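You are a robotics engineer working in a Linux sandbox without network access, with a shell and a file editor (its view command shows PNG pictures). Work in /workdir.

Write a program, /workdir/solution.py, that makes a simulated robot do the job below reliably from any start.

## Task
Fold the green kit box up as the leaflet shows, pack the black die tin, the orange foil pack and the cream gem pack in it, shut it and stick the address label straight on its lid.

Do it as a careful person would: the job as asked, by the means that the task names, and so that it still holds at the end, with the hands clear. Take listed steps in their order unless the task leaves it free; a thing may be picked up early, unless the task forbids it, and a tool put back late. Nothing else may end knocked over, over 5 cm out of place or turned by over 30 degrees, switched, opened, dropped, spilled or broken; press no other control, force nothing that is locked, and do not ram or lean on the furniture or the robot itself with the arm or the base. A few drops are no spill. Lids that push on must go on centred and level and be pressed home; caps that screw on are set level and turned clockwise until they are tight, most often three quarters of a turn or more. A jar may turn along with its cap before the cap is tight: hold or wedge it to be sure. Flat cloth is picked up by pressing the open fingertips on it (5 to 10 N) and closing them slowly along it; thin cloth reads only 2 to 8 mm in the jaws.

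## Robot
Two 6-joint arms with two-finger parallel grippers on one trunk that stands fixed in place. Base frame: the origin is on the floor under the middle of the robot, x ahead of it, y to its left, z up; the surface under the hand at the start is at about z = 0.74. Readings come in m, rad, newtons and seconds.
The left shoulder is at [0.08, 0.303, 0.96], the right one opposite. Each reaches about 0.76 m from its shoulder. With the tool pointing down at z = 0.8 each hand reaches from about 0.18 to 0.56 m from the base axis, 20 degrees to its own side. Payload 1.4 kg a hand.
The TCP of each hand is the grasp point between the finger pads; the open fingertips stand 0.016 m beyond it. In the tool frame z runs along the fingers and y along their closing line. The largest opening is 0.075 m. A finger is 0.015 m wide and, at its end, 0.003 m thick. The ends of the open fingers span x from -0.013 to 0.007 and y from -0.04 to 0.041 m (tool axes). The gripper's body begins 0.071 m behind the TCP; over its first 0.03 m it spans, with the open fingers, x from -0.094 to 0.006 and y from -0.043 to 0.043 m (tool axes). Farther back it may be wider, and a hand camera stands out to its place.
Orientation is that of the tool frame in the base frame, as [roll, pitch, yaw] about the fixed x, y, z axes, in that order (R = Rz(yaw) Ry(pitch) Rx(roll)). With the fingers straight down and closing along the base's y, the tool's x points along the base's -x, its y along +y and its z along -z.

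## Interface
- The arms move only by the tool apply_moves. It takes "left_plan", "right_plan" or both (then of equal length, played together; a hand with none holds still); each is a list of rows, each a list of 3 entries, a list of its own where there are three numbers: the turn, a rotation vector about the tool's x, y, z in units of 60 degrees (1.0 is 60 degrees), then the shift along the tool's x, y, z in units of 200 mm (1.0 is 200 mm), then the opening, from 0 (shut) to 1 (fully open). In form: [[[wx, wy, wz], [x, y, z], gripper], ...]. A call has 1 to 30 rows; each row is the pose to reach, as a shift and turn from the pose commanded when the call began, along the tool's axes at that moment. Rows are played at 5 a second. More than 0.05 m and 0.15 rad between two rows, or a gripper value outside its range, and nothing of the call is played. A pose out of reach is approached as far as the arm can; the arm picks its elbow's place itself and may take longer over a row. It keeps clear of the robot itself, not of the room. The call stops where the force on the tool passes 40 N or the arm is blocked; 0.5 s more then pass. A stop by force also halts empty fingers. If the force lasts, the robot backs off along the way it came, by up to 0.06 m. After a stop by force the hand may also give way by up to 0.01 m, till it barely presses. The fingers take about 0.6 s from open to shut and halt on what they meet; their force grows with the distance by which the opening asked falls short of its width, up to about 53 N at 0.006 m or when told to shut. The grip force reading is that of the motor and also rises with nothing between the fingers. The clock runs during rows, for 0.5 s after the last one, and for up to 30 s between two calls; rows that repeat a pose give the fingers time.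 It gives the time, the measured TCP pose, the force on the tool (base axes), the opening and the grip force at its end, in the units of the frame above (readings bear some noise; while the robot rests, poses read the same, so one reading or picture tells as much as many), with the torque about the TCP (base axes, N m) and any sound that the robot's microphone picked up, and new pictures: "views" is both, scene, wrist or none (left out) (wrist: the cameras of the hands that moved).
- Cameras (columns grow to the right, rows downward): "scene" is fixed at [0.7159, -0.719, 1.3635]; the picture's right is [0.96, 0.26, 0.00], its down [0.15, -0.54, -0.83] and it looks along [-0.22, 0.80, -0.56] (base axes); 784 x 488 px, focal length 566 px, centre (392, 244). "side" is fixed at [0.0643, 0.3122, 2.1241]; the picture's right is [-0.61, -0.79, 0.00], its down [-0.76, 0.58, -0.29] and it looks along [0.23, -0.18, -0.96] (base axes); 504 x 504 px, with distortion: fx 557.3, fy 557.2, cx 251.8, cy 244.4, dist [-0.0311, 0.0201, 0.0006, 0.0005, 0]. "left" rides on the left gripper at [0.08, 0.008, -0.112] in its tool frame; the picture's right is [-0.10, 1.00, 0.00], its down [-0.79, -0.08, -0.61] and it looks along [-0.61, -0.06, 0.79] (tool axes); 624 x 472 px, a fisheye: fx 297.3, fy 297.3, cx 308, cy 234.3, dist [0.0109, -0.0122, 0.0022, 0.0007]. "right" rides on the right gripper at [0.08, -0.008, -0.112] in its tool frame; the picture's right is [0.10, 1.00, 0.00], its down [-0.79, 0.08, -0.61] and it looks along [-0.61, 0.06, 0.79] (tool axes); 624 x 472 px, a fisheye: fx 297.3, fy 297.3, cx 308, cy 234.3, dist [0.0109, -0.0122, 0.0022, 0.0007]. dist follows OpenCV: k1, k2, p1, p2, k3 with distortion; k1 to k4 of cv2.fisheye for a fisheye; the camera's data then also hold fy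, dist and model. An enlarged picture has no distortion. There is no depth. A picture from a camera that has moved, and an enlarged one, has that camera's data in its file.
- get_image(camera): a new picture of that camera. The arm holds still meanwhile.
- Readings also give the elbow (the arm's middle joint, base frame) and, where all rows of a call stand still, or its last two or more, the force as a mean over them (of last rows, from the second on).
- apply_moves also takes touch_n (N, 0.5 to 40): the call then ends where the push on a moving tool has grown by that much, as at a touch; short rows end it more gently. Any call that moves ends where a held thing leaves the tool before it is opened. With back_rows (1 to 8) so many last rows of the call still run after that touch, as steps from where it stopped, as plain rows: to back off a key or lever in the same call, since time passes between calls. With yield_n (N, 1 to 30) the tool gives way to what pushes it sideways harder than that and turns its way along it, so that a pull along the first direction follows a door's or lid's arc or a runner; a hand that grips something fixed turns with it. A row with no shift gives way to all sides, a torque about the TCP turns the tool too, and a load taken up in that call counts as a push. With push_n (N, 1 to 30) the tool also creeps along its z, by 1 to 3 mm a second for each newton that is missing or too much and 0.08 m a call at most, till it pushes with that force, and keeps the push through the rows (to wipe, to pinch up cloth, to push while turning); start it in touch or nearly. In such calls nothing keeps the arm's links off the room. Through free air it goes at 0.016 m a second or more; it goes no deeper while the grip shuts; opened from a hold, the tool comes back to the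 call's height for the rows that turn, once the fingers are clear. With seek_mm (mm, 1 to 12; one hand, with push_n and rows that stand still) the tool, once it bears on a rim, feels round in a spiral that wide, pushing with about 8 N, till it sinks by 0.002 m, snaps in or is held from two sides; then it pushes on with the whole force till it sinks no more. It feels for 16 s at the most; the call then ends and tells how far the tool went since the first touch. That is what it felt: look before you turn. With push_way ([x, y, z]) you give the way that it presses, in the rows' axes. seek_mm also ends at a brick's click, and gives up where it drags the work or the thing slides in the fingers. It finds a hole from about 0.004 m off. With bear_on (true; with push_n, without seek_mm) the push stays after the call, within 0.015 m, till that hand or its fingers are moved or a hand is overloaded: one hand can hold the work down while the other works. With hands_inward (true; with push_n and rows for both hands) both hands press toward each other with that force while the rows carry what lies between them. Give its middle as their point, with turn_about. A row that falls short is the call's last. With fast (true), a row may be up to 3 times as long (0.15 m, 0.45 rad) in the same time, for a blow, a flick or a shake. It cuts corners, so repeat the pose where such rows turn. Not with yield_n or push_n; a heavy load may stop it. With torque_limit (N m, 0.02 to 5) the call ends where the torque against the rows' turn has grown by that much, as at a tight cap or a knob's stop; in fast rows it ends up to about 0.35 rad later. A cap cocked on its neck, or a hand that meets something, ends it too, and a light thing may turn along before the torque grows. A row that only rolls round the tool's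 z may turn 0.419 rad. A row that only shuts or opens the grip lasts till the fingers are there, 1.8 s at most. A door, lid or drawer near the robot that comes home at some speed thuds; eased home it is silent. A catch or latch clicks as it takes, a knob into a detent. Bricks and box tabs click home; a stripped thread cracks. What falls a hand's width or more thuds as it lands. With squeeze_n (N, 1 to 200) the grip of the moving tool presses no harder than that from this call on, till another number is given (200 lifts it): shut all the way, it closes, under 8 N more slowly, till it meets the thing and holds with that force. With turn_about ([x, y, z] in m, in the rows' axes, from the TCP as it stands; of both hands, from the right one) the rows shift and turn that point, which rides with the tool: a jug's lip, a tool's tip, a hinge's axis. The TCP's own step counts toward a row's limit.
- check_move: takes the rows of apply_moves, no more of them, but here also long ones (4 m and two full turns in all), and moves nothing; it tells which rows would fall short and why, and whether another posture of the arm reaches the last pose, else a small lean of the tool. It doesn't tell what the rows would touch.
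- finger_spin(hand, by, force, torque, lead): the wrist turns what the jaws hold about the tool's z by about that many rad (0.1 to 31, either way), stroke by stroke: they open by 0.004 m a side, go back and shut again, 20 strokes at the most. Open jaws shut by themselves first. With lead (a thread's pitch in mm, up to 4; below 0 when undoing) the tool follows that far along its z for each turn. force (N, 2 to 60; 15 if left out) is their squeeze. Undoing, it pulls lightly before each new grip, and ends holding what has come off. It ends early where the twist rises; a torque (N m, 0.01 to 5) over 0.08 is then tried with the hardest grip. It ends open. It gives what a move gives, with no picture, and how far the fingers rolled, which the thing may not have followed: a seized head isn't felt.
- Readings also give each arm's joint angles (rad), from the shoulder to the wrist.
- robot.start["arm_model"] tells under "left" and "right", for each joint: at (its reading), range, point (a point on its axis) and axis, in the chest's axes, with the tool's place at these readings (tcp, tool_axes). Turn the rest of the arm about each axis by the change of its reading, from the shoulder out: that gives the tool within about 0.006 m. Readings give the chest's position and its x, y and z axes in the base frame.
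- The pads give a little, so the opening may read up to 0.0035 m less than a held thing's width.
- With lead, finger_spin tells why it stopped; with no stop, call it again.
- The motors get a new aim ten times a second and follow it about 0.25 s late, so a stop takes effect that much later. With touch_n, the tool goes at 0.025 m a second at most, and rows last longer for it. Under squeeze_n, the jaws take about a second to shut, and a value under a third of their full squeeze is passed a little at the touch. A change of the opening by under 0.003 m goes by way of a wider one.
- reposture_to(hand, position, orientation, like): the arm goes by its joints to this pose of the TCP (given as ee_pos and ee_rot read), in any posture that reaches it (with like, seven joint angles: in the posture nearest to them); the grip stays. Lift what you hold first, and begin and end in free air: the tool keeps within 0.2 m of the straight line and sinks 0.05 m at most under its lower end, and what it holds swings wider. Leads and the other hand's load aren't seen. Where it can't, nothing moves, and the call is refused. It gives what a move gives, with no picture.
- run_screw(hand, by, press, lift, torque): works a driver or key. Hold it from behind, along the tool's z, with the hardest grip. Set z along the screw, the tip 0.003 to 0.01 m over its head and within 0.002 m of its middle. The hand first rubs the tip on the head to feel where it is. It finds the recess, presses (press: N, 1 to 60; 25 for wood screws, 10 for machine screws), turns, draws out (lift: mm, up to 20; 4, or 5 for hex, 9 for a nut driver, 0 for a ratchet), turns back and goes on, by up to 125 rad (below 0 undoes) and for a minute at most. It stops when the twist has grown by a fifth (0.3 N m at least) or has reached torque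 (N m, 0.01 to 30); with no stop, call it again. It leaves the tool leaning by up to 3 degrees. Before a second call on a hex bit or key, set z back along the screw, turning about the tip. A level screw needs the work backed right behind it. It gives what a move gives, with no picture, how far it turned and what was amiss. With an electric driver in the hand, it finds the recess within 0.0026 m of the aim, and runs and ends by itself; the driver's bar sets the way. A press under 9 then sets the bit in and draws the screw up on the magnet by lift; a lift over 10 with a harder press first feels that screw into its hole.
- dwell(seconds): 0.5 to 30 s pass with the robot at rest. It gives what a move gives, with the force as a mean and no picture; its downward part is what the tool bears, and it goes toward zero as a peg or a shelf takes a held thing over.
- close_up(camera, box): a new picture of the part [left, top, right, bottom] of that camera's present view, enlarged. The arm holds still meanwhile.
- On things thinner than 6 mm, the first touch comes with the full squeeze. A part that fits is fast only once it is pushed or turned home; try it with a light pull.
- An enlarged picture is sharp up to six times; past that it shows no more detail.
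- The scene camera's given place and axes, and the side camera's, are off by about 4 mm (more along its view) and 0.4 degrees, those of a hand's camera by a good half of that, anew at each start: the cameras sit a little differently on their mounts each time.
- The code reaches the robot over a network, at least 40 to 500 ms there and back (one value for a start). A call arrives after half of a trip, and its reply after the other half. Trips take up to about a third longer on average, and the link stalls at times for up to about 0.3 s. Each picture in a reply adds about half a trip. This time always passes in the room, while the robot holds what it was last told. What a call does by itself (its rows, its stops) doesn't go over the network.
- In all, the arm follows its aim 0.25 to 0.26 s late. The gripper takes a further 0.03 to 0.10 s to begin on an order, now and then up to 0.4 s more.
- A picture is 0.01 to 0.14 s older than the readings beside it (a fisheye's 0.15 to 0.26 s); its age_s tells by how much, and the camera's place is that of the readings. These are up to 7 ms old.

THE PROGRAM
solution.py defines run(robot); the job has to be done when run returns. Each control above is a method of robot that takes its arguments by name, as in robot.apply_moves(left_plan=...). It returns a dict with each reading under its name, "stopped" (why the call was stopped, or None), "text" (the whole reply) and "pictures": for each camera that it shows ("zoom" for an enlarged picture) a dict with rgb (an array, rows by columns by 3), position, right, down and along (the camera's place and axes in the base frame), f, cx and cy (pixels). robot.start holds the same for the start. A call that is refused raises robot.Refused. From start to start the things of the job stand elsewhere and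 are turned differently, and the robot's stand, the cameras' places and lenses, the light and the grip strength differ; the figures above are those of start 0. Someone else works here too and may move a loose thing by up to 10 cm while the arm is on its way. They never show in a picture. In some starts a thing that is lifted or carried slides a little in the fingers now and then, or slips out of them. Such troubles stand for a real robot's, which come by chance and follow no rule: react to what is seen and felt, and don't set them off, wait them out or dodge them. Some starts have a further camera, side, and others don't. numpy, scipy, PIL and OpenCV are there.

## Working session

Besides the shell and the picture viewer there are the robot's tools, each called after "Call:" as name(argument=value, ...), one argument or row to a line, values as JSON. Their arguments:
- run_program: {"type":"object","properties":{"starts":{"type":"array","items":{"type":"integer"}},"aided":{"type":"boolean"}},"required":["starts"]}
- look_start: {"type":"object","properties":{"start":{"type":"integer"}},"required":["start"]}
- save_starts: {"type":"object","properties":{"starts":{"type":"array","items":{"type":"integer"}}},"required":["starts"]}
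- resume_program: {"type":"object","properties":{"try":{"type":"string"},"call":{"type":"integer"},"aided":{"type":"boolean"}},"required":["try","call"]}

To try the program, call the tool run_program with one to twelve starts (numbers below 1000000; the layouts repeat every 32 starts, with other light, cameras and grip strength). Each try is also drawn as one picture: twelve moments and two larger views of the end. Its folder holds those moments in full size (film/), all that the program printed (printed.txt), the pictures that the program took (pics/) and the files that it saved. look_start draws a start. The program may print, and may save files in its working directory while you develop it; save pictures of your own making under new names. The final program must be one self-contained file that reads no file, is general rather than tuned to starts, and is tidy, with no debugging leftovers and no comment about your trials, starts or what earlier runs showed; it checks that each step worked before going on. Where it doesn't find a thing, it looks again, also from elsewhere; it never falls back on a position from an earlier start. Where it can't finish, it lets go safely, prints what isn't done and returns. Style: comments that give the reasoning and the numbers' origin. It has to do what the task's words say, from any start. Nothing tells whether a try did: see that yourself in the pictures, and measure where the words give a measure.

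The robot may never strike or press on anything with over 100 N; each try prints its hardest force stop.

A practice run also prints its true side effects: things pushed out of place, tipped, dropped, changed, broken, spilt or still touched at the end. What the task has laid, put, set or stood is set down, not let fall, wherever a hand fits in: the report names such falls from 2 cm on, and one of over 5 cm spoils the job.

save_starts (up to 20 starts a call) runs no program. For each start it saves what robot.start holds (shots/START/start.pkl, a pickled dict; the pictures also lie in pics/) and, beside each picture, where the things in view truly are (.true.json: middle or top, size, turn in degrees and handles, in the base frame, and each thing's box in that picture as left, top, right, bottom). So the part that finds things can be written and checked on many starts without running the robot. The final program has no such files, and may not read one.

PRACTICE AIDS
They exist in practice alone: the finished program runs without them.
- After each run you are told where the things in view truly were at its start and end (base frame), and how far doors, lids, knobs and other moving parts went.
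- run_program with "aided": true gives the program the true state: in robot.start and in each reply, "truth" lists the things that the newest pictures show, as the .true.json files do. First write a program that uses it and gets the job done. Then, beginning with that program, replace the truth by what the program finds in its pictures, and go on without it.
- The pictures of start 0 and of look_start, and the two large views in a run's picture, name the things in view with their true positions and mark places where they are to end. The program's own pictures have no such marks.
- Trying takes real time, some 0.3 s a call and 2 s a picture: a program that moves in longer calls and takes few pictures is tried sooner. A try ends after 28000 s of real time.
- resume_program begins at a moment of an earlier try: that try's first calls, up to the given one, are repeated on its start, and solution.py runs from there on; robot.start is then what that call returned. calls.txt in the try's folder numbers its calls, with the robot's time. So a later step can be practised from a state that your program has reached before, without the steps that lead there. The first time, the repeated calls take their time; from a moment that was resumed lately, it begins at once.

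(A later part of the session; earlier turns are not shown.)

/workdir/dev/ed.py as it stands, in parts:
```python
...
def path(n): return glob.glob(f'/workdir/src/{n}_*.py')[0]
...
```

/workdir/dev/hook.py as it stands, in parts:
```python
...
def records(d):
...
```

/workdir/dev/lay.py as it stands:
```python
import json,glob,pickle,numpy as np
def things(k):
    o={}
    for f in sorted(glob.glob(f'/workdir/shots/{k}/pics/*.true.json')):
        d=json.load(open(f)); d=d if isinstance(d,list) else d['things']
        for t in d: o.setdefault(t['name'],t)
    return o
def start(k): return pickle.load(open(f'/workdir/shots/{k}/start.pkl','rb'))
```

```bash
cd /workdir; cat src/3_see.py; cat src/9_run.py
```

```text
# ---------------------------------------------------------------------------- seeing

WOOD = np.array([200, 170, 130])  # all pictures are balanced so that the table has this colour


def tints(colours):
    """Green over red and green over blue, as logarithms: light and shade cancel in them."""
    red, green, blue = np.moveaxis(np.log(colours + 6), -1, 0)
    return green - red, green - blue


def is_card(colours):
    # The card has both tints over 0.3, the teal board under 0.15, the table one below 0.
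    return np.minimum(*tints(colours)) > 0.18


def is_wood(colours):
    over_red, over_blue = tints(colours)
    return (over_red > -0.3) & (over_red < -0.05) & (over_blue > 0.16) & (over_blue < 0.45)


def is_label(colours):
    over_red, over_blue = tints(colours)
    return (abs(over_red) < 0.13) & (abs(over_blue) < 0.14) & (colours[..., 2] > 110)


def is_ground(colours):
    """What the goods may lie on: card, the table or the teal board."""
    return is_card(colours) | (colours[..., 1] > 65) & (is_wood(colours) | (tints(colours)[0] > -0.03))


def is_dull(colours):
    """Card, board and deep shade: all but the table, whose tint the cream pack has in some lights."""
    return (tints(colours)[0] > -0.03) | (colours[..., 0] < 45)


def is_lining(colours):
    """The inside of the box, down to its darkest corner."""
    return is_card(colours) | (tints(colours)[0] > 0.1)


def is_tin(colours):
    # Its black may glare as bright as the table, so it is told mostly by its size.
    return (tints(colours)[0] > -0.4) | (colours[..., 0] < 90)


def is_foil(colours):
    return (tints(colours)[0] < -0.12) & (colours[..., 0] > 45) & ~is_wood(colours)


def is_gem(colours):
    return (tints(colours)[0] > -0.35) & (colours[..., 1] > 95)


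class View:
    """A picture, with its camera's true pose as far as that is known."""

    def __init__(self, picture, rig, arm, gains):
        self.lens, self.arm, self.gains = picture, arm, gains
        self.prepare()
        self.given = camera_pose(picture)
        if arm:
            self.posture = arm.posture(arm.reading)
            self.camera = self.placed(arm.errors)
        else:
            self.camera = self.given @ rig.scene_error
        self.doubt = np.repeat([0.15, 0.7], 3)  # what is left after the arms are measured
        self.balls = [np.concatenate(part) for part in zip(*(a.balls() for a in rig.arms))]

    def prepare(self):
        """Balance the colours on the table's wood, which fills much of any picture."""
        image = np.ascontiguousarray(self.lens['rgb'] * self.gains, np.float32)
        sample = image[::4, ::4].reshape(-1, 3)
        wood = sample[is_wood(sample) & (sample[:, 1] > 50)]
        if len(wood) > len(sample) / 20:
            image = image * np.float32(WOOD / np.median(wood, 0))
        # Opening wipes out the thin bright lines of print and cut edges and leaves steps alone.
        self.image = cv2.morphologyEx(image, cv2.MORPH_OPEN, np.ones((3, 3), np.uint8))

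    def cast(self):
        """The gains that undo the camera's colour cast: on the table, the reddest third is bare wood."""
        ground = grid(np.arange(340, 640, 6), np.arange(-560, 560, 6))
        column, row = self.pixels(ground[self.sees(ground)])
        colours = self.lens['rgb'][row.astype(int), column.astype(int)]
        gains = WOOD / np.median(colours[colours[:, 0] >= np.percentile(colours[:, 0], 67)], 0)
        return gains / gains[1]

    def placed(self, errors):
        return self.arm.bent(self.posture, errors) @ self.arm.mount @ twist(errors[MOUNT])

    @property
    def eye(self):
        return self.camera[:3, 3]

    def pixels(self, points):
        x, y, z = np.moveaxis(carry(inverse(self.camera), points), -1, 0)
        if self.lens.get('model') == 'fisheye':
            radius = np.maximum(np.hypot(x, y), 1e-6)
            angle = np.arctan2(radius, z)
            scale = angle * np.polyval(np.r_[self.lens['dist'][::-1], 1], angle ** 2) / radius
        else:
            scale = 1 / np.maximum(z, 1e-3)
            if self.lens.get('dist') is not None:
                k1, k2, _, _, k3 = self.lens['dist']  # the skew terms come to under a pixel
                scale = scale * np.polyval([k3, k2, k1, 1], np.minimum((x * x + y * y) * scale ** 2, 2))
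        return (x * scale * self.lens['f'] + self.lens['cx'],
                y * scale * self.lens.get('fy', self.lens['f']) + self.lens['cy'])

    def colours(self, points):
        """The colours at a two-dimensional array of points."""
        column, row = (part.astype(np.float32) for part in self.pixels(points))
        return cv2.remap(self.image, column, row, cv2.INTER_LINEAR, borderMode=cv2.BORDER_REPLICATE)

    def sees(self, points):
        """Which points lie in the picture with no part of the robot before them."""
        column, row = self.pixels(points)
        height, width = self.lens['rgb'].shape[:2]
        rays, distance = unit(points - self.eye), norm(points - self.eye)
        # A fisheye's corners are black from 62 degrees off its axis.
        free = ((column > 3) & (column < width - 4) & (row > 3) & (row < height - 4)
                & (rays @ self.camera[:3, 2] > cos(60)))
        for centre, radius in zip(self.balls[0] - self.eye, self.balls[1]):
            if norm(centre) > radius + 25:  # leaves out the camera's own housing
                along = np.clip(rays @ centre, 0, distance)
                free &= centre @ centre - along * (2 * (rays @ centre) - along) > radius ** 2
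        return free


class Sheet:
    """A thing made of flat panels joined by creases, where it stands and how it is folded.

    Each panel is given as its parent, a point on its crease, the way from the crease out
    over the panel, and its outline, all as they lie when the sheet is flat. A pack is a sheet
    of one thick panel. Around it lies any colour but its own, unless around tells which.
    """

    def __init__(self, panels, thickness, has_colour, around=None):
        self.panels, self.thickness = panels, thickness
        self.has_colour, self.around = has_colour, around
        self.names = list(panels)
        self.place, self.angles = np.eye(4), dict.fromkeys(self.names[1:], 0.)
        self.outlines = [np.array(panel[3], float) for panel in panels.values()]
        self.corner = np.vstack(self.outlines).min(0) - 3
        size = (np.vstack(self.outlines).max(0) + 5 - self.corner).astype(int)
        self.owner = np.full(size[::-1], -1, np.int32)  # the panel at each mm of the flat sheet
        self.moves = np.eye(len(panels), dtype=bool)  # which panels ride on which crease
        rim = []
        for i, (outline, (parent, *_)) in enumerate(zip(self.outlines, panels.values())):
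            cv2.fillPoly(self.owner, [np.round(outline - self.corner).astype(np.int32)], i)
            if parent:
                self.moves[:, i] |= self.moves[:, self.names.index(parent)]
            way = np.sign(cv2.contourArea(outline.astype(np.float32), True))
            for a, b in zip(outline, np.roll(outline, -1, 0)):
                along, count = unit(b - a), int(norm(b - a) / 5)
                rim += [(i, *(a + (b - a) * (k + 0.5) / count), way * along[1], -way * along[0])
                        for k in range(count)]
        self.rim = np.array(rim)  # a point every 5 mm: its panel, its place and its way outward
        cells = np.round(self.rim[:, 1:3] + 1.9 * self.rim[:, 3:] - self.corner).astype(int)
        own, beside = self.rim[:, 0].astype(int), self.owner[cells[:, 1], cells[:, 0]]
        self.is_cut = (beside < 0) | ~(self.moves | self.moves.T)[own, beside]  # or else a crease

    def is_outside(self, colours):
        return self.around(colours) if self.around else ~self.has_colour(colours)

    def is_inside(self, colours):
        return self.has_colour(colours) & ~self.is_outside(colours)

    def folded(self, angles):
        """For each panel, the pose that takes its flat points to where these angles put them."""
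        frames = {}
        for name, (parent, crease, out, _) in self.panels.items():
            turn = np.array([out[1], -out[0], 0, 0, 0, 0.]) * angles.get(name, 0)
            hinge = np.r_[crease, self.thickness / 2]
            frames[name] = frames.get(parent, np.eye(4)) @ twist(turn, hinge)
        return frames

    def frames(self):
        return self.place @ np.array(list(self.folded(self.angles).values()))

    def overlap(self, centres, radii):
        """How deep any of these balls reaches over the rim of any panel."""
        frames = self.frames()[self.rim[:, 0].astype(int), :3]
        points = np.einsum('nij,nj->ni', frames[:, :, :2], self.rim[:, 1:3]) + frames[:, :, 3]
        return (radii - norm(points[:, None] - centres)).max()

    def cast(self, frames, eye, points):
        """For the ray through each point: the first panel met, or -1, and how far off that is."""
        rays = unit(points - eye)
        first, nearest = np.full(len(rays), -1), np.full(len(rays), 1e6)
        for i, frame in enumerate(frames):
            start, ways = carry(inverse(frame), eye), rays @ frame[:3, :3]
            far = (self.thickness / 2 - start[2]) / np.where(abs(ways[:, 2]) > 1e-6, ways[:, 2], 1e-6)
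            cells = np.clip(start[:2] + ways[:, :2] * far[:, None] - self.corner + 0.5,
                            0, np.array(self.owner.shape[::-1]) - 1).astype(int)
            met = (self.owner[cells[:, 1], cells[:, 0]] == i) & (far > 0) & (far < nearest)
            first[met], nearest[met] = i, far[met]
        return first, nearest

    def edges(self, view, cover=None, only=None):
        """The points of the panels' rims that should show as edges in a view.

        Gives each one's panel, its place, the way across it as the camera sees it, the size
        of a pixel there, whether more of the sheet lies beyond it, and whether the cut lies before it.
        """
        frames = self.frames()
        chosen = slice(None) if only is None else only[self.rim[:, 0].astype(int)]
        rim = self.rim[chosen]
        panel = rim[:, 0].astype(int)
        axes = frames[panel, :3]
        flat = np.c_[rim[:, 1:3], np.full(len(panel), self.thickness / 2), np.ones(len(panel))]
        middle = np.einsum('nij,nj->ni', axes, flat)
        out, up = np.einsum('nij,nj->ni', axes[:, :, :2], rim[:, 3:]), axes[:, :, 2]
        distance = norm(middle - view.eye)
        across = unit(np.cross(np.cross(up, out), middle - view.eye))
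        across *= np.sign((across * out).sum(1))[:, None]
        # Of a thick rim's two edges the outer one bounds what is seen.
        points = middle + up * (np.sign((across * up).sum(1)) * self.thickness / 2)[:, None]
        pixel = distance / view.lens['f']
        aside = across * 3 * pixel[:, None]
        met, far = self.cast(frames, view.eye, np.vstack([middle - out, middle - aside, points + aside]))
        (_, inside, outside), (before, _, beyond) = met.reshape(3, -1), far.reshape(3, -1)
        # Between two panels an edge shows only if they face different ways or stand apart.
        normals = frames[:, :3, 2]
        behind = view.eye + unit(points + aside - view.eye) * beyond[:, None] - middle
        shows = ((outside < 0) | ((normals[inside] * normals[outside]).sum(1) < cos(35))
                 | (abs((behind * up).sum(1)) > 8))
        # From 2 pixels on, the cut of the card shows as a brown band. Before more card its outer
        # side is the clear one, before the table its inner side.
        banded = (self.is_cut[chosen] & (self.has_colour is is_card) & (((view.eye - middle) * out).sum(1) > 0)
                  & (self.thickness * abs((across * up).sum(1)) > 2.2 * pixel))
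        points = np.where((banded & (outside < 0))[:, None], 2 * middle - points, points)
        banded &= outside >= 0
        shows = (shows & (inside >= 0) | banded) & (before > distance - 6) & view.sees(points)
        if cover:
            shows &= cover.cast(cover.frames(), view.eye, points)[1] > distance - 6
        return [part[shows] for part in (panel, points, across, pixel, outside >= 0, banded)]

    def match(self, view, reach, cover=None, only=None):
        """Search up to reach pixels across each edge; give the edges with how far off each is."""
        panel, points, across, pixel, inner, banded = self.edges(view, cover, only)
        if not len(panel):
            return panel, points, across, pixel, np.zeros(0)
        offsets = np.arange(-reach - 3, reach + 4)
        colours = view.colours(points[:, None] + (across * pixel[:, None])[:, None] * offsets[:, None])
        own = ~self.is_outside(colours)
        slope = norm(colours[:, 2:] - colours[:, :-2])
        before, peak, after = slope[:, 1:-3], slope[:, 2:-2], slope[:, 3:-1]
        contrast = peak / (norm(colours[:, 3:-3]) + 20)
        fits = (np.where(banded[:, None], ~own[:, 1:-5], own[:, :-6]) & (own[:, 6:] == inner[:, None])
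                & (peak >= before) & (peak > after) & (contrast > 0.07))
        worth = fits * np.minimum(contrast, 0.5) * np.exp(-(offsets[3:-3] / reach) ** 2)
        best = (np.arange(len(panel)), worth.argmax(1))
        fraction = (before - after)[best] / np.minimum(2 * (before - 2 * peak + after)[best], -1e-6)
        return panel, points, across, pixel, np.where(fits[best], best[1] - reach + fraction, np.nan)

    def fit(self, views, place_doubt, angle_doubts=None, reaches=(12, 8, 5, 3, 2), cover=None, only=None):
        """Move the sheet, its creases and the cameras till its edges lie on the pictures' edges.

        Each may go about as far as its doubt, the sheet's being turns and shifts in its own axes.
        Gives the share of the edges that were found, their number, and the covariance left.
        """
        creases = list(angle_doubts or {})
        doubts = np.r_[place_doubt, [angle_doubts[c] for c in creases], *(v.doubt for v in views)]
        prior, moved = np.diag(1 / np.maximum(doubts, 1e-3) ** 2), np.zeros(len(doubts))
        for reach in reaches:
            frames, slopes, misses, expected = self.frames(), [], [], 0
            for k, view in enumerate(views):
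                found = self.match(view, reach, cover, only)
                expected += len(found[0])
                panel, points, across, pixel, miss = (part[np.isfinite(found[4])] for part in found)

                def effect(centre):
                    turn = np.radians(np.cross(points - centre, across))
                    return np.c_[turn, across] / pixel[:, None]

                slope = np.zeros((len(miss), len(doubts)))
                slope[:, :6] = effect(self.place[:3, 3]) @ np.kron(np.eye(2), self.place[:3, :3])
                for j, name in enumerate(creases):
                    i, (_, crease, out, _) = self.names.index(name), self.panels[name]
                    turn = effect(carry(frames[i], np.r_[crease, self.thickness / 2]))[:, :3]
                    slope[:, 6 + j] = self.moves[i, panel] * (turn @ frames[i, :3, :2] @ (out[1], -out[0]))
                first = 6 + len(creases) + 6 * k
                slope[:, first:first + 6] = -effect(view.eye)
                slopes.append(slope)
                misses.append(miss)
            slope, miss, step = np.vstack(slopes), np.concatenate(misses), np.zeros(len(doubts))
            for scale in (1, 0.5, 0.3, 0.3):
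                # Far-off matches count less and less. A point counts as good to 1.5 pixels,
                # since neighbours err together.
                weight = 1 / (1 + ((miss - slope @ step) / (scale * reach)) ** 2) ** 2 / 1.5 ** 2
                covariance = np.linalg.inv(slope.T * weight @ slope + prior)
                step = covariance @ (slope.T * weight @ miss - prior @ moved)
            moved += step
            self.place = self.place @ twist(step[:6])
            for name, change in zip(creases, step[6:]):
                self.angles[name] += change
            for view, change in zip(views, step[6 + len(creases):].reshape(-1, 6)):
                view.camera = twist(change, view.eye) @ view.camera
        count = int((abs(miss - slope @ step) < 1.5).sum())
        return count / max(expected, 1), count, covariance

    def scan(self, views, choices, only):
        """Take that choice of crease angles at which most edges of the given panels are found.

        The first choice is the expected one, and each 7 degrees from it cost one point of an edge.
        """
        scores = []
        for choice in choices:
            self.angles.update(choice)
            misses = np.concatenate([self.match(view, 7, only=only)[4] for view in views])
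            surprise = sum(abs(choice[name] - choices[0][name]) for name in choice) / 7
            scores.append(np.nan_to_num(0.7 - abs(misses) / 10, nan=-0.5).sum() - surprise)
        self.angles.update(choices[int(np.argmax(scores))])

    def riding(self, creases):
        """Which panels move with any of these creases."""
        return self.moves[[self.names.index(name) for name in creases]].any(0)

    def search(self, views, radius, turns, cell):
        """Put the sheet where its silhouette best covers its colour, within a radius and turns.

        The pictures are laid on the plane that the sheet stands on, where a shift of the sheet
        is nearly a shift of its silhouette. Gives the match, 1 for a perfect one.
        """
        centre, start = self.place[:3, 3].copy(), self.place
        half = int(norm(np.vstack(self.outlines)).max() / cell) + 8
        steps = np.arange(-half - radius // cell, half + radius // cell + 1) * cell
        ground = grid(centre[0] + steps, centre[1] + steps, centre[2])
        maps = [[view.sees(ground) * (test(view.colours(ground)) - np.float32(0.5))
                 for test in (self.is_inside, self.is_outside)] for view in views]
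        best = (-np.inf, start)
        for turn in turns:
            self.place, score = twist(np.r_[Z * turn, 0, 0, 0], centre) @ start, 0
            for view, evidence in zip(views, maps):
                shape = np.zeros((2 * half + 1,) * 2, np.uint8)
                for frame, outline in zip(self.frames(), self.outlines):
                    corners = carry(frame, [(*p, z) for p in outline for z in (0, self.thickness)])
                    height = view.eye[2] - centre[2]
                    stretch = height / np.maximum(view.eye[2] - corners[:, 2:], height / 3)
                    cells = ((view.eye + (corners - view.eye) * stretch - centre) / cell + half)[:, 1::-1]
                    cv2.fillConvexPoly(shape, cv2.convexHull(np.round(cells).astype(np.int32)), 1)
                ring = cv2.dilate(shape, np.ones((9, 9), np.uint8)) - shape
                for part, test in zip((shape, ring), evidence):
                    score = score + cv2.matchTemplate(test, part.astype(np.float32), cv2.TM_CCORR) / part.sum()
            _, top, _, (column, row) = cv2.minMaxLoc(score)
            if top > best[0]:
                best = (top, pose(place=(steps[row + half], steps[column + half], 0)) @ self.place)
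        self.place = best[1]
        return best[0] / len(views)


def mirrored(half):
    return half + [(-x, y) for x, y in half[::-1]]


def slab(length, width, thickness, *colours):
    outline = mirrored([(length / 2, -width / 2), (length / 2, width / 2)])
    return Sheet({'slab': (None, (0, 0), Y, outline)}, thickness, *colours)


def address_label():
    """90 by 60 mm, with y toward the end that is peeled last. It bends in thirds."""
    return Sheet({name: (parent, (0, y), Y, mirrored([(30, y), (30, y + 30)])) for name, parent, y in (
        ('held', None, -45), ('middle', 'held', -15), ('free', 'middle', 15))}, 0.2, is_label)


def sided(side, name):
    return ('right ' if side > 0 else 'left ') + name


def side_wall(side, *angles):
    return dict(zip((sided(side, name) for name in ('outer wall', 'wall top', 'inner wall')), angles))


def kit_box():
    """The blank, measured from enlarged pictures of it. Its card is 3 mm thick."""
    panels = {
        'floor': (None, (0, 0), Y, mirrored([(98.4, -61.5), (98.4, 61.5)])),
        'front wall': ('floor', (0, -61.5), -Y, mirrored(
            [(0.1, -120.4), (7.4, -123.5), (10.5, -130.9), (95, -130.9), (95, -61.5)])),
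        'back wall': ('floor', (0, 61.5), Y, mirrored([(95, 61.5), (95, 128.5), (88, 130.5)])),
        'lid': ('back wall', (0, 130.5), Y, mirrored([(86.8, 130.5), (86.8, 250.2)])),
        'flap': ('lid', (0, 250.2), Y, mirrored(
            [(82.1, 250.2), (82.2, 292.1), (78.6, 302.5), (71.4, 308.8), (62.7, 312)]))}
    right = {
        'front ear': ('front wall', 95, [(95, -128.9), (127.9, -126.6), (152.6, -112.9),
                                         (152.5, -69), (149, -65), (95, -65)]),
        'back ear': ('back wall', 95, [(95, 65), (149, 65), (152.4, 69), (152.3, 112.1),
                                       (127.3, 125.7), (95, 128.5)]),
        'outer wall': ('floor', 98.4, [(98.4, -61.5), (105, -63.2), (167.4, -62.8),
                                       (167.4, 62.6), (105, 62.8), (98.4, 61.5)]),
        'wall top': ('outer wall', 167.4, [(167.4, -59), (174.1, -58.6), (174.1, 58.4), (167.4, 58.8)]),
        'inner wall': ('wall top', 174.1, [
            (174.1, -58.6), (241.2, -55.7), (241.2, -42), (245, -41), (245, -23), (241.2, -22),
            (241.2, 22), (245, 23), (245, 41), (241.2, 42), (241.2, 55.7), (174.1, 58.4)]),
        'wing': ('lid', 86.8, [(86.8, 130.5), (99.7, 135.8), (110.9, 141.4), (123.5, 152),
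                               (135.9, 167), (146.8, 183.7), (146.8, 221.8), (86.8, 243)])}
    for side in (1, -1):
        for name, (parent, crease, outline) in right.items():
            panels[sided(side, name)] = (parent if parent in panels else sided(side, parent),
                                         (side * crease, 0), side * X, [(side * x, y) for x, y in outline])
    return Sheet(panels, 3, is_card)




class Job(Labelling):
    """The whole job, in the leaflet's order."""

    def work(self):
        steps = [('find the blank', self.survey),
                 ('turn it to face the robot', self.place_blank),
                 ('lift the edges of its sides', self.prise_sides),
                 ('raise the front wall', self.raise_front_wall),
                 ('turn in the ears', self.turn_in_ears),
                 ('raise the back wall and lock the right side', self.lock_right),
                 ('lock the left side', self.lock_left),
                 ('pack the goods', self.pack_goods),
                 ('fold the flap and the wings', self.prepare_lid),
                 ('shut the lid', self.shut_lid),
                 ('stick the label on', self.stick_label)]
        for done, (_, step) in enumerate(steps):
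            try:
                step()
            except (Unfinished, self.rig.robot.Refused) as reason:
                print(f'Stopped: {reason}.')
                print('Not done:', '; '.join(what for what, _ in steps[done:]))
                self.give_up()
                return
        print('The box is folded, packed, shut and labelled.')

    def give_up(self):
        try:
            self.back_off()
        except (Unfinished, self.rig.robot.Refused) as reason:
            print(f'The hands could not be drawn clear: {reason}.')


def run(robot):
    Job(robot).work()
```

```bash
cd /workdir; cat dev/hook.py dev/devjob.py dev/full.py dev/ed.py; cat dev/v_track.py; cat lg.sh sm.sh
```

```text
"""dev harness: logs, records views with truth, checkpoints"""
import sys,pickle,time,copy,traceback,os
sys.path[:0]=['/workdir','/workdir/dev']
import numpy as np, prog
from prog import *
np.set_printoptions(precision=1,suppress=True,linewidth=200)
class Count:
    def __init__(s,robot,n=0): s.robot=robot; s.n=n; s.start=robot.start; s.Refused=robot.Refused; s.truth={}; s.clock=0; s.pics=0
    def __getattr__(s,k):
        if k.startswith('__'): raise AttributeError(k)
        f=getattr(s.robot,k)
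        def g(**a):
            s.n+=1
            try: r=f(**a)
            except s.Refused as e: print('  REFUSED',k,str(e)[:200]); raise
            s.clock=r.get('clock',s.clock)
            if k in('get_image','close_up'):
                s.pics+=1
                for t in r.get('truth',[]): s.truth[t['name']]=dict(t,n=s.n)
            extra=[l[:170] for l in r['text'].split('\n') if l and not l.startswith(('left_','right_','chest','clock','truth')) and 'joints allow' not in l and 'stops so far' not in l]
            if extra and k!='get_image': print('  !',s.n,extra)
            return r
        return g
GAINS={}
def record(job,tag,**k):
    def strip(v):
        if isinstance(v,list): return [strip(x) for x in v]
        if isinstance(v,View):
            w=copy.copy(v); w.__dict__={a:b for a,b in v.__dict__.items() if a not in('image','images','arm','lens')}; w.lens={a:b for a,b in v.lens.items() if a!='rgb'}
            w.png=cv2.imencode('.png',v.lens['rgb'])[1]; w.armname=v.arm.name if v.arm else None; return w
        return copy.deepcopy(v)
    rig=job.rig
    with open('rec.pkl','ab') as f: pickle.dump(dict(tag=tag,n=rig.robot.n,truth=copy.deepcopy(rig.robot.truth),place=job.box.place.copy(),angles=dict(job.angles),arms=copy.deepcopy(rig.arms),scene_error=rig.scene_error,**{a:strip(b) for a,b in k.items()}),f)
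def records(d):
    with open(d+'/rec.pkl','rb') as f:
        while True:
            try: r=pickle.load(f)
            except EOFError: return
            def fix(v):
                if isinstance(v,list): [fix(x) for x in v]
                if isinstance(v,View):
                    v.lens['rgb']=cv2.imdecode(v.png,1); v.arm={a.name:a for a in r['arms']}.get(v.armname); v.gains=getattr(v,'gains',None) if hasattr(v,'gains') else GAINS.setdefault((d,v.armname),v.cast()); v.prepare()
            for v in r.values(): fix(v)
            yield r
def true_box(truth,fresh=0):
    A={k[14:].replace('lid wing','wing').replace('tuck flap','flap'):t['now'] for k,t in truth.items() if 'now' in t and t['n']>=fresh}
    t=truth.get('green kit box'); B=flat_pose(t['centre'][0]*1000,t['centre'][1]*1000,t['yaw']) if t and t['n']>=fresh else None
    for w,sg in(('front',-1),('back',1)):
        for k in('left','right'):
            e=truth.get(f'green kit box {k} {w} ear')
            if e and e['n']>=fresh and w+' wall' not in A and B is not None and 'axis' in e:
                a=B[:3,:3].T@e['axis']; A[w+' wall']=(atan(a[2],sg*a[1])+20)%180-20
    return B,A
def true_pose(t): return flat_pose(t['centre'][0]*1000,t['centre'][1]*1000,t['yaw'],t['foot_top_z'][0]*1000-740)
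def short(n): return n.replace('right ','R').replace('left ','L').replace(' wall','').replace(' ','')
def save(job,name):
    r=job.rig.robot; job=copy.copy(job); job.__class__=Job; job.rig.robot=None
    with open(name+'.pkl','wb') as f: pickle.dump((job,r.n,r.truth),f)
    job.rig.robot=r; print('==',name,'call',r.n,'t',round(r.clock))
def drive(robot,cls,steps,ck=None):
    sys.stdout=open('log.txt','w',buffering=1)
    if ck:
        job,n,truth=pickle.load(open(ck,'rb')); job.__class__=cls; job.rig.robot=Count(robot,n); job.rig.robot.truth=truth; upgrade(job)
    else: job=cls(Count(robot))
    try:
        for s in steps: getattr(job,s)(); save(job,s)
    except Exception as e: print('FAILED',repr(e),[f'{f.name}:{f.lineno}' for f in traceback.extract_tb(e.__traceback__)][1:]); save(job,'failed')
    return job
def checkpoint_at(run,n,base=None):
    """job state just after the look that ended at call n"""
    import glob
    out=f'/workdir/ck/{os.path.basename(run)}_{n}.pkl'
    if not os.path.exists(out):
        job,_,_=pickle.load(open(base or [p for p in glob.glob(run+'/*.pkl') if 'rec' not in p][0],'rb'))
        r=next(r for r in records(run) if r['n']==n and r['tag']=='track')
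        job.rig.arms=job.rig.left,job.rig.right=job.left,job.right=r['arms']; job.box.place=r['place']; job.angles.update(r['angles'])
        Job.track(job,r['views'],r['moved']); pickle.dump((job,n,r['truth']),open(out,'wb'))
    return out
STEPS='survey place_blank prise_sides raise_front_wall turn_in_ears lock_right lock_left pack_goods prepare_lid shut_lid stick_label'.split()
def after(step): return STEPS[STEPS.index(step)+1:]

def upgrade(job):
    r=job.rig; r.carriers={'left':r.left,'right':r.right,'scene':None}
    if not hasattr(r,'gains'): r.gains=dict.fromkeys(r.carriers,np.ones(3))
    new=kit_box(); new.place=job.box.place; new.angles=job.angles; job.box=new
    new=address_label(); new.place=job.label.place; job.label=new
    if not hasattr(job,'wall'): job.wall=590
from hook import *
def f(v): return '('+','.join('%.0f'%x if abs(x)>=10 else '%.1f'%x for x in v)+')'
class Dev(Job):
    verbose=True
    def calibrate(s,views,scenes):
        record(s,'survey',views=views,scenes=scenes); t=time.time(); ok=super().calibrate(views,scenes); B,_=true_box(s.rig.robot.truth)
        print('cal',ok,round(time.time()-t,1),'s',f(difference(B,s.box.place)[2:5]) if B is not None else ''); return ok
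    def adjust(s,sights,blank):
        m=super().adjust(sights,blank); print(' adjust',len(sights),round(m,2)); return m
    def workplace(s):
        t=super().workplace(); print('target',t,'edge',s.near_edge,'wall',s.wall,'label',f(s.label.place[:2,3]),round(yaw_of(s.label.place))); return t
    def drag(s,turn,shift):
        print('drag',round(turn),f(shift[:2])); s.verbose=False
        try: super().drag(turn,shift)
        finally: s.verbose=True
    def track(s,views,moved):
        record(s,'track',views=views,moved=moved); old=dict(s.angles); B0=s.box.place; r=super().track(views,moved)
        B,A=true_box(s.rig.robot.truth,s.rig.robot.n-len(views)+1)
        print(' look',s.rig.robot.n,'%.2f %d'%r[:2],f([*s.box.place[:2,3],yaw_of(s.box.place)]),'err',f(difference(B,s.box.place)[2:5]) if B is not None else '',
              ' '.join('%s %.0f/%s'%(short(k),v,'%.0f'%A[k] if k in A else '?') for k,v in s.angles.items() if k in moved or abs(v-old[k])>2.5 or abs(v-A.get(k,v))>3))
        return r
    def go(s,paths,**k):
        fr=k.pop('_frame',None) or sys._getframe(1)
        try: super().go(paths,**k)
        except Unfinished as e: print('  STOP',fr.f_code.co_name,fr.f_lineno,repr(e)[:150]); raise
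        finally:
            if s.verbose and fr.f_code.co_name not in('park','survey'):
                B=s.box.place; o=''
                for a,p in paths.items():
                    g=p[-1]; q=carry(inverse(B)@g.tool,g.point)
                    o+=' %s %s e%s r%.0f F%s w%.1f'%(a.name[0].upper(),f(q),f(carry(inverse(B)@a.tool,g.point)-q),norm(difference(g.tool,a.tool)[:3]),f(np.round(B[:3,:3].T@a.force)),a.width)
                print('  .',s.rig.robot.n,fr.f_code.co_name+o.replace('.0,',',').replace('.0)',')'))
    def peek(s,names='',cam='side'):
        n=s.rig.robot.n; s.rig.robot.get_image(camera=cam); B,A=true_box(s.rig.robot.truth,n+1)
        print('   peek',' '.join('%s %.0f'%(short(k),v) for k,v in A.items() if any(x in short(k) for x in names.split())),f([*B[:2,3],yaw_of(B)]) if B is not None else '')
        return A
    def zoom(s,p,half=110,cam='scene'):
        v=s.rig.view(cam); P=carry(s.box.place,p); x,y=v.pixels(P); r=half*v.lens['f']/norm(P-v.eye)
        s.rig.robot.close_up(camera=cam,box=[int(x-r),int(y-r*.75),int(x+r),int(y+r*.75)])
    def tr(s,good):
        k=[k for k in s.rig.robot.truth if k.endswith(good.name)]; t=s.rig.robot.truth[k[0]] if k else None
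        if not t or t['n']<s.rig.robot.n-2: return 'unseen'
        c=carry(good.model.place,(0,0,good.size[2]/2)); return 'err '+f(c-(np.array(t['centre'])*1000-Z*740))+' %.1f'%((yaw_of(good.model.place)-t['yaw']+(90 if 'gem' in good.name else 0)+90)%180-90)
    def spot_good(s,good,views,near,radius):
        record(s,'good',views=[views],good=good.name,gplace=flat_pose(*near,0),radius=radius); r=super().spot_good(good,views,near,radius); P=good.model.place; Q=inverse(s.box.place)@P
        print(' spot',s.rig.robot.n,good.name,r,f([*P[:3,3],yaw_of(P)]),'inbox'+f([*Q[:3,3],(yaw_of(Q)+90)%180-90]) if norm(Q[:2,3])<130 else '',s.tr(good)); return r
    def in_hand(s,good,held):
        h=super().in_hand(good,held); print(' in_hand',s.rig.robot.n,f(difference(s.left.tool@held,good.model.place)),f(difference(held,h)),'pitch %.0f'%atan(h[2,0],-h[0,0]),s.tr(good)); return h
    def ltr(s):
        s.rig.robot.get_image(camera='scene'); t=s.rig.robot.truth.get('address label'); B,_=true_box(s.rig.robot.truth,s.rig.robot.n)
        if t['n']<s.rig.robot.n or B is None: return 'unseen'
        return 'truth inbox '+f(carry(inverse(B),np.array(t['centre'])*1000-Z*740))+' yaw %.1f tilt %s z %s'%(wrap(t['yaw']-yaw_of(B)),t['tilt'],f(np.array(t['foot_top_z'])*1000-740))
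    def fitlog(s):
        L=s.label
        def fit(views,*a,**k):
            record(s,'label',views=views,lplace=L.place); r=Sheet.fit(L,views,*a,**k); Q=inverse(s.box.place)@L.place
            print(' label',s.rig.robot.n,'%.2f %d'%r[:2],'inbox',f([*Q[:3,3],yaw_of(Q)]),f(list(L.angles.values())),s.ltr()); return r
        L.fit=fit
    def stick_label(s):
        s.fitlog()
        try: super().stick_label()
        finally: del s.label.fit
    def plan_peel(s):
        h,sl=super().plan_peel(); print('peel',sl,f(h[:3,0])); return h,sl
    def label_in_hand(s,held):
        h=super().label_in_hand(held); print(' held',None if h is None else f(difference(held,h))); return h
    def tab(s,side,tag=''):
        k='right' if side>0 else 'left'; n=s.rig.robot.n
        for cam in(('left','right')[side<0],'scene','side'):
            try: s.rig.robot.get_image(camera=cam)
            except s.rig.robot.Refused: continue
            A=true_box(s.rig.robot.truth,n+1)[1]
            if all(k+' '+w in A for w in('outer wall','wall top','inner wall')): break
        o,t,i=(A.get(k+' '+w,np.nan) for w in('outer wall','wall top','inner wall')); a=s.arm(side)
        x=98.4+69*cos(o)+6.7*cos(o+t)+70.9*cos(o+t+i); z=1.5+69*sin(o)+6.7*sin(o+t)+70.9*sin(o+t+i)
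        print('   tab',tag,'%.1f %.1f %.1f x %.1f z %.1f'%(o,t,i,x,z),'w %.1f'%a.width,'F',f(np.round(s.box.place[:3,:3].T@a.force)),'clicks',s.rig.clicks)
import sys; sys.path[:0]=['/workdir','/workdir/dev']
from devjob import *
def run(robot): drive(robot,Dev,STEPS)
"""edit helpers: method(file,name,text) replaces a whole method; sub(file,old,new) must match once"""
import re,glob
def path(n): return glob.glob(f'/workdir/src/{n}_*.py')[0]
def sub(n,old,new,count=1):
    p=path(n); s=open(p).read(); assert s.count(old)==count,(s.count(old),old); open(p,'w').write(s.replace(old,new))
def method(n,name,text):
    p=path(n); s=open(p).read(); m=re.search(rf'^    def {name}\(.*?(?=^    def |^    @|^\S|\Z)',s,re.S|re.M); assert m,name
    tail=re.search(r'\n*\Z',m[0])[0]
    open(p,'w').write(s[:m.start()]+(text.strip('\n')+tail if text else tail[2:])+s[m.end():])
import sys; sys.path[:0]=['/workdir','/workdir/dev']
from devjob import *
from show import *
def jobat(r):
    j=Job.__new__(Job); j.box=kit_box(); j.angles=j.box.angles; j.box.place=r['place']; j.angles.update(r['angles']); return j
if __name__=='__main__':
    ns=[int(x) for x in sys.argv[2:]]; ims=[]; prev=None
    for r in records(sys.argv[1]):
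        if r['tag']!='track' or ns and r['n'] not in ns: continue
        j=jobat(r)
        if prev and ns and r['n']-prev[1]<12: j.box.place=prev[0].box.place; j.angles.update(prev[0].angles)
        old=dict(j.angles); t=time.time(); q=j.track(r['views'],r['moved']); prev=j,r['n']; B,A=true_box(r['truth'],r['n']-2)
        print(r['n'],'%.1fs %.2f %d'%(time.time()-t,*q[:2]),f([*j.box.place[:2,3],yaw_of(j.box.place)]),'err',f(difference(B,j.box.place)[2:5]) if B is not None else '',' '.join('%s %.0f/%s'%(short(k),v,'%.0f'%A[k] if k in A else '?') for k,v in j.angles.items() if (k in r['moved'] and len(r['moved'])<9) or abs(v-old[k])>2.5 or abs(v-A.get(k,v))>3))
        ims+=[overlay(v,[j.box]) for v in r['views']]
    if ns: sheet(ims,3,620)
#!/bin/bash
# lg.sh [from-step] : log of the newest run, short
d=${D:-$(ls -d runs/* | tail -1)}; if [ -n "$1" ]; then sed -n "/== $1/,\$p" $d/log.txt; else cat $d/log.txt; fi | grep -v "${V:- pinch \| release }" | cut -c1-${W:-200}
#!/bin/bash
# sm.sh N : one-screen summary of the newest N runs
for d in $(ls -d runs/* | tail -${1:-1}); do echo "## $d $(grep -c ' look ' $d/log.txt) looks, $(grep -c '^drag' $d/log.txt) drags; $(grep '^==' $d/log.txt | awk '{printf "%s:%s ",substr($2,1,8),$4}')"; grep -h 'STOP\|FAILED\|REFUSED\|^target\|^cal' $d/log.txt | cut -c1-${W:-230}; done
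```

```bash
cd /workdir; cat dev/dry.py; ls runs | tail -40 | tr '\n' ' '
```

```text
"""dry runs: reach, shelf, arm-arm gap, clearance to box and feeder"""
from hook import *
import lay
from scipy.ndimage import distance_transform_edt
_T=np.array([[-12,61,22,13],[-23,93,-4,10],[-1,64,-48,12],[-61,54,-49,9],[-97,31,-87,15],[-18,37,-100,11],[-43,11,-116,9],[-53,12,-188,58],[20,18,-113,8],[23,2,-167,12],[136,13,-126,0],[90,0,-126,15],[0,0,0,15],[0,30,-20,15]],float)
_T=np.vstack([_T,_T*[1,-1,1,1]])
def gballs(a):
    T=_T.copy(); f=np.abs(T[:,1])>50; T[f,1]-=np.sign(T[f,1])*(75-a.width)/2
    F,P,A=a.chain(a.joints(a.reading)[0]); w=[P[2]+(P[3]-P[2])*u for u in (.7,.85,1)]+[(P[3]+carry(F,WRIST))/2]
    return np.vstack([carry(F,T[:,:3]),w]),np.r_[_T[:,3],45,70,68,43]
def gap(l,r):
    a,q=gballs(l); b,_=gballs(r); return (np.linalg.norm(a[:,None]-b,axis=-1)-q[:,None]-q).min()
CL={}
def cloud(w):
    w=int(round(w/2)*2)
    if w in CL: return CL[w]
    P={'tip':[],'finger':[],'body':[],'cam':[]}
    for z in np.arange(16,-70,-4.):
        xg=np.interp(-z,[-16,10,27,40,52],[-6.5,-28,-45,-60,-94]); t=np.interp(-z,[-16,12,30,46,50],[2.5,6.5,12,21,30])
        for x in np.linspace(xg,6,int((6-xg)/4)+2):
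            for y in (w/2,w/2+t/2,w/2+t): P['tip' if z>-14 else 'finger']+=[(x,y,z),(x,-y,z)]
    def block(k,x,y,z):
        g=np.stack(np.meshgrid(*[np.linspace(a,b,int(abs(b-a)/5)+2) for a,b in (x,y,z)]),-1).reshape(-1,3)
        P[k]+=list(g[((g==g.min(0))|(g==g.max(0))).any(1)])
    block('body',(-94,6),(-45,45),(-88,-71)); block('body',(-94,-70),(-16,16),(-106,-88)); block('body',(-72,-16),(-27,27),(-200,-88)); block('cam',(78,107),(-25,25),(-142,-108)); block('cam',(0,80),(-8,8),(-135,-120))
    CL[w]={k:np.array(v) for k,v in P.items()}; return CL[w]
def hand(a):
    o={k:carry(a.reading,v) for k,v in cloud(a.width).items()}
    F,P,A=a.chain(a.joints(a.reading)[0]); c=P[4]; ax=A[4]; u=A[3]; v=np.cross(ax,u); t=np.linspace(0,6.28,24)[:,None]; ring=np.cos(t)*u+np.sin(t)*v
    out=[c+ax*d+ring*30 for d in np.linspace(35,97,8)]+[c+ax*97+ring*15]; e=unit(P[2]-P[3]); v=np.cross(e,u)
    out+=[P[3]+e*d+(np.cos(t)*u+np.sin(t)*v)*34 for d in np.arange(-35,250,10)]
    o['arm']=np.vstack(out); return o
_B=kit_box(); GR={n:distance_transform_edt(_B.owner!=i) if 0 else distance_transform_edt(np.pad(_B.owner,40,constant_values=-1)!=i) for i,n in enumerate(_B.names)}
def clearance(a,box,skip=()):
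    out={}; F=dict(zip(box.names,box.frames()))
    for k,P in hand(a).items():
        if k!='tip': out[k,'table']=P[:,2].min()
        for n,M in F.items():
            if any(b in n for b in skip) or (k=='tip' and M[2,2]>.99 and M[2,3]<5): continue
            q=carry(inverse(M),P); q=q[np.abs(q[:,2]-1.5)<15]
            if len(q):
                G=GR[n]; c=q[:,:2]-box.corner+40.5; d=G[np.clip(c[:,1],0,G.shape[0]-1).astype(int),np.clip(c[:,0],0,G.shape[1]-1).astype(int)]
                out[k,n]=np.hypot(d,np.maximum(0,np.abs(q[:,2]-1.5)-1.5)).min()
    return out
class FakeRobot:
    Refused=KeyError; n=0
    def __init__(s): s.start=lay.start(5)
class Dry(Job):
    feeder=flat_pose(450,-900,-90,75); skip=None
    def __init__(s,x,y,yaw=-90):
        super().__init__(FakeRobot()); s.box.place=flat_pose(x,y,yaw); s.target=np.array([x,y,0]); s.issues={}; s.rig.play=s.play; s.rig.sync=lambda a:0; s.rig.wait=lambda t:0
        for a in s.rig.arms: a.goal=s.aside(a); a.reading=a.command=a.goal.tool; a.width=0
    def note(s,kind,v,worse=min):
        k=(s.where,kind); s.issues[k]=worse(s.issues.get(k,v),v)
    def go(s,paths,**k):
        f=sys._getframe(1)
        while f.f_code.co_name in('pinch','release','park','rest'): f=f.f_back
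        s.where=f'{f.f_code.co_name}:{f.f_lineno-f.f_code.co_firstlineno}'; s.shut=k.get('squeeze_n')
        try: super().go(paths,**k)
        except Blocked as e:
            s.note('BLOCKED '+str(e)[4:9],0)
            for a,p in paths.items(): a.goal=p[-1].but(width=p[-1].width or 0); a.reading=a.command=a.goal.tool
        for a in paths: a.width=max(a.width,2.3)
    def play(s,rows,options):
        s.rig.clicks+=2
        for leg,goals,commands in rows:
            for a,g in goals.items():
                a.goal,a.command,a.width=g,commands[a],g.width; a.reading=a.command_for(g.but(force=(0,0,0)))
                lean=norm(difference(g.tool,a.reading)[:3])
                if lean>2.5: s.note('lean '+a.name[0],round(lean),max)
                H=hand(a); P=np.vstack(list(H.values())[:4]); P=P[(P[:,2]>70)&(P[:,2]<190)&(abs(P[:,1])<260)]
                if len(P) and P[:,0].min()<165: s.note('shelf '+a.name[0],round(P[:,0].min()))
                if s.feeder is not None:
                    q=carry(inverse(s.feeder),np.vstack(list(H.values()))); d=norm(np.maximum(0,np.c_[abs(q[:,:2])-FEEDER[:2]/2,q[:,2]-75])).min()
                    if d<8: s.note('feeder',round(d))
                if s.skip is not None:
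                    for (k,n),v in clearance(a,s.box,s.skip).items():
                        if v<4: s.note(f'{a.name[0]} {k}/{short(n)}',round(v))
            g=gap(s.left,s.right)
            if g<12: s.note('gap',round(g))
        return None,None
    def look(s,moved=None): s.angles.update(moved or {})
    def report(s):
        o={}
        for (w,k),v in s.issues.items(): o.setdefault(w,[]).append(f'{k} {v}')
        s.issues={}; return '; '.join(w+' '+','.join(v) for w,v in o.items())
if __name__=='__main__':
    steps=sys.argv[1].split(',')
    for xy in sys.argv[2:]:
        j=Dry(*map(float,xy.split(',')))
        for st in steps: getattr(j,st)()
        print(xy,'=>',j.report())
093_start4 094_start4 095_start4 096_start4 097_start1 097_start10 097_start13 097_start15 097_start16 097_start2 097_start35 097_start5 097_start6 097_start7 097_start8 097_start9 098_start11 098_start12 098_start14 098_start15 098_start16 098_start17 098_start19 098_start33 098_start39 098_start41 098_start42 098_start5 099_start12 099_start13 099_start16 099_start18 099_start3 099_start32 099_start33 099_start34 099_start36 099_start38 099_start5 099_start8 
```

```bash
cd /workdir; cp prog.py bak/prog_1720.py; cat > dev/b_lid.py <<'E'
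import sys,glob; sys.path[:0]=['/workdir','/workdir/dev']
from v_track import *
import pickle
out=[]
for d in sorted(glob.glob('runs/09[4-9]_*')):
    try: R=[r for r in records(d) if r['tag']=='track' and 'lid' in r['moved']]
    except Exception as e: print(d,e); continue
    for r in R:
        if len(r['moved'])>4 and r['angles']['back wall']<70: continue
        for v in r['views']: del v.image
        out.append((d,r))
pickle.dump(out,open('ck/lidviews.pkl','wb')); print(len(out))
E
time python3 dev/b_lid.py; sed -n 1,109p src/1_geo.py
```

```text
85
"""Fold the green kit box, pack its three goods, shut it and label its lid.

Lengths are in mm, angles in degrees and forces in N. The world is the robot's base frame
with z counted from the table top. The box's own frame has its origin in the middle of its
floor, x along its length and y toward its lid; the box is worked with its lid away from the
robot, so that its x points to the robot's right.

The arms are soft and their readings are some degrees off, so the program first measures both
arms against the flat blank. From then on a model of the box, a tree of panels and creases, is
fitted to the pictures after every step: it says where the box has drifted and whether the
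step took.
"""
import re
from contextlib import suppress

import cv2
import numpy as np

TABLE = 740.0  # height of the table top in the base frame
X, Y, Z = np.eye(3)


class Unfinished(Exception):
    """A step cannot be done; the text says which."""


class Blocked(Unfinished):
    """A move was stopped by force, or a pose is out of reach."""


class Dropped(Unfinished):
    """What a hand carried has left its fingers."""


# ---------------------------------------------------------------------------- geometry

def sin(angle):
    return np.sin(np.radians(angle))


def cos(angle):
    return np.cos(np.radians(angle))


def atan(y, x):
    return np.degrees(np.arctan2(y, x))


def wrap(angle):
    return (angle + 180) % 360 - 180


def norm(v):
    return np.linalg.norm(v, axis=-1)


def unit(v):
    v = np.asarray(v, float)
    return v / np.maximum(norm(v), 1e-9)[..., None]


def rotation(vector):
    return cv2.Rodrigues(np.radians(np.asarray(vector, float)))[0]


def rotation_vector(matrix):
    return np.degrees(cv2.Rodrigues(np.ascontiguousarray(matrix[:3, :3]))[0].ravel())


def pose(matrix=np.eye(3), place=(0, 0, 0)):
    result = np.eye(4)
    result[:3, :3], result[:3, 3] = matrix, place
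    return result


def flat_pose(x, y, yaw, z=0):
    return pose(rotation(Z * yaw), (x, y, z))


def yaw_of(frame):
    return atan(frame[1, 0], frame[0, 0])


def inverse(frame):
    return pose(frame[:3, :3].T, -frame[:3, :3].T @ frame[:3, 3])


def carry(frame, points):
    return np.asarray(points, float) @ frame[:3, :3].T + frame[:3, 3]


def twist(step, about=np.zeros(3)):
    """The motion that turns by step[:3] about a point and shifts by step[3:]."""
    turn = rotation(step[:3])
    return pose(turn, about - turn @ about + step[3:])


def difference(a, b):
    """The turn and the shift from pose a to pose b, in the axes of a."""
    step = inverse(a) @ b
    return np.r_[rotation_vector(step), step[:3, 3]]


def grid(xs, ys, z=0):
    """Points of a level plane, as a picture with x down its rows and y along them."""
    x, y = np.meshgrid(xs, ys, indexing='ij')
    return np.stack([x, y, np.full(x.shape, z)], -1).astype(float)


real	0m50.411s
user	0m47.470s
sys	0m2.886s
```

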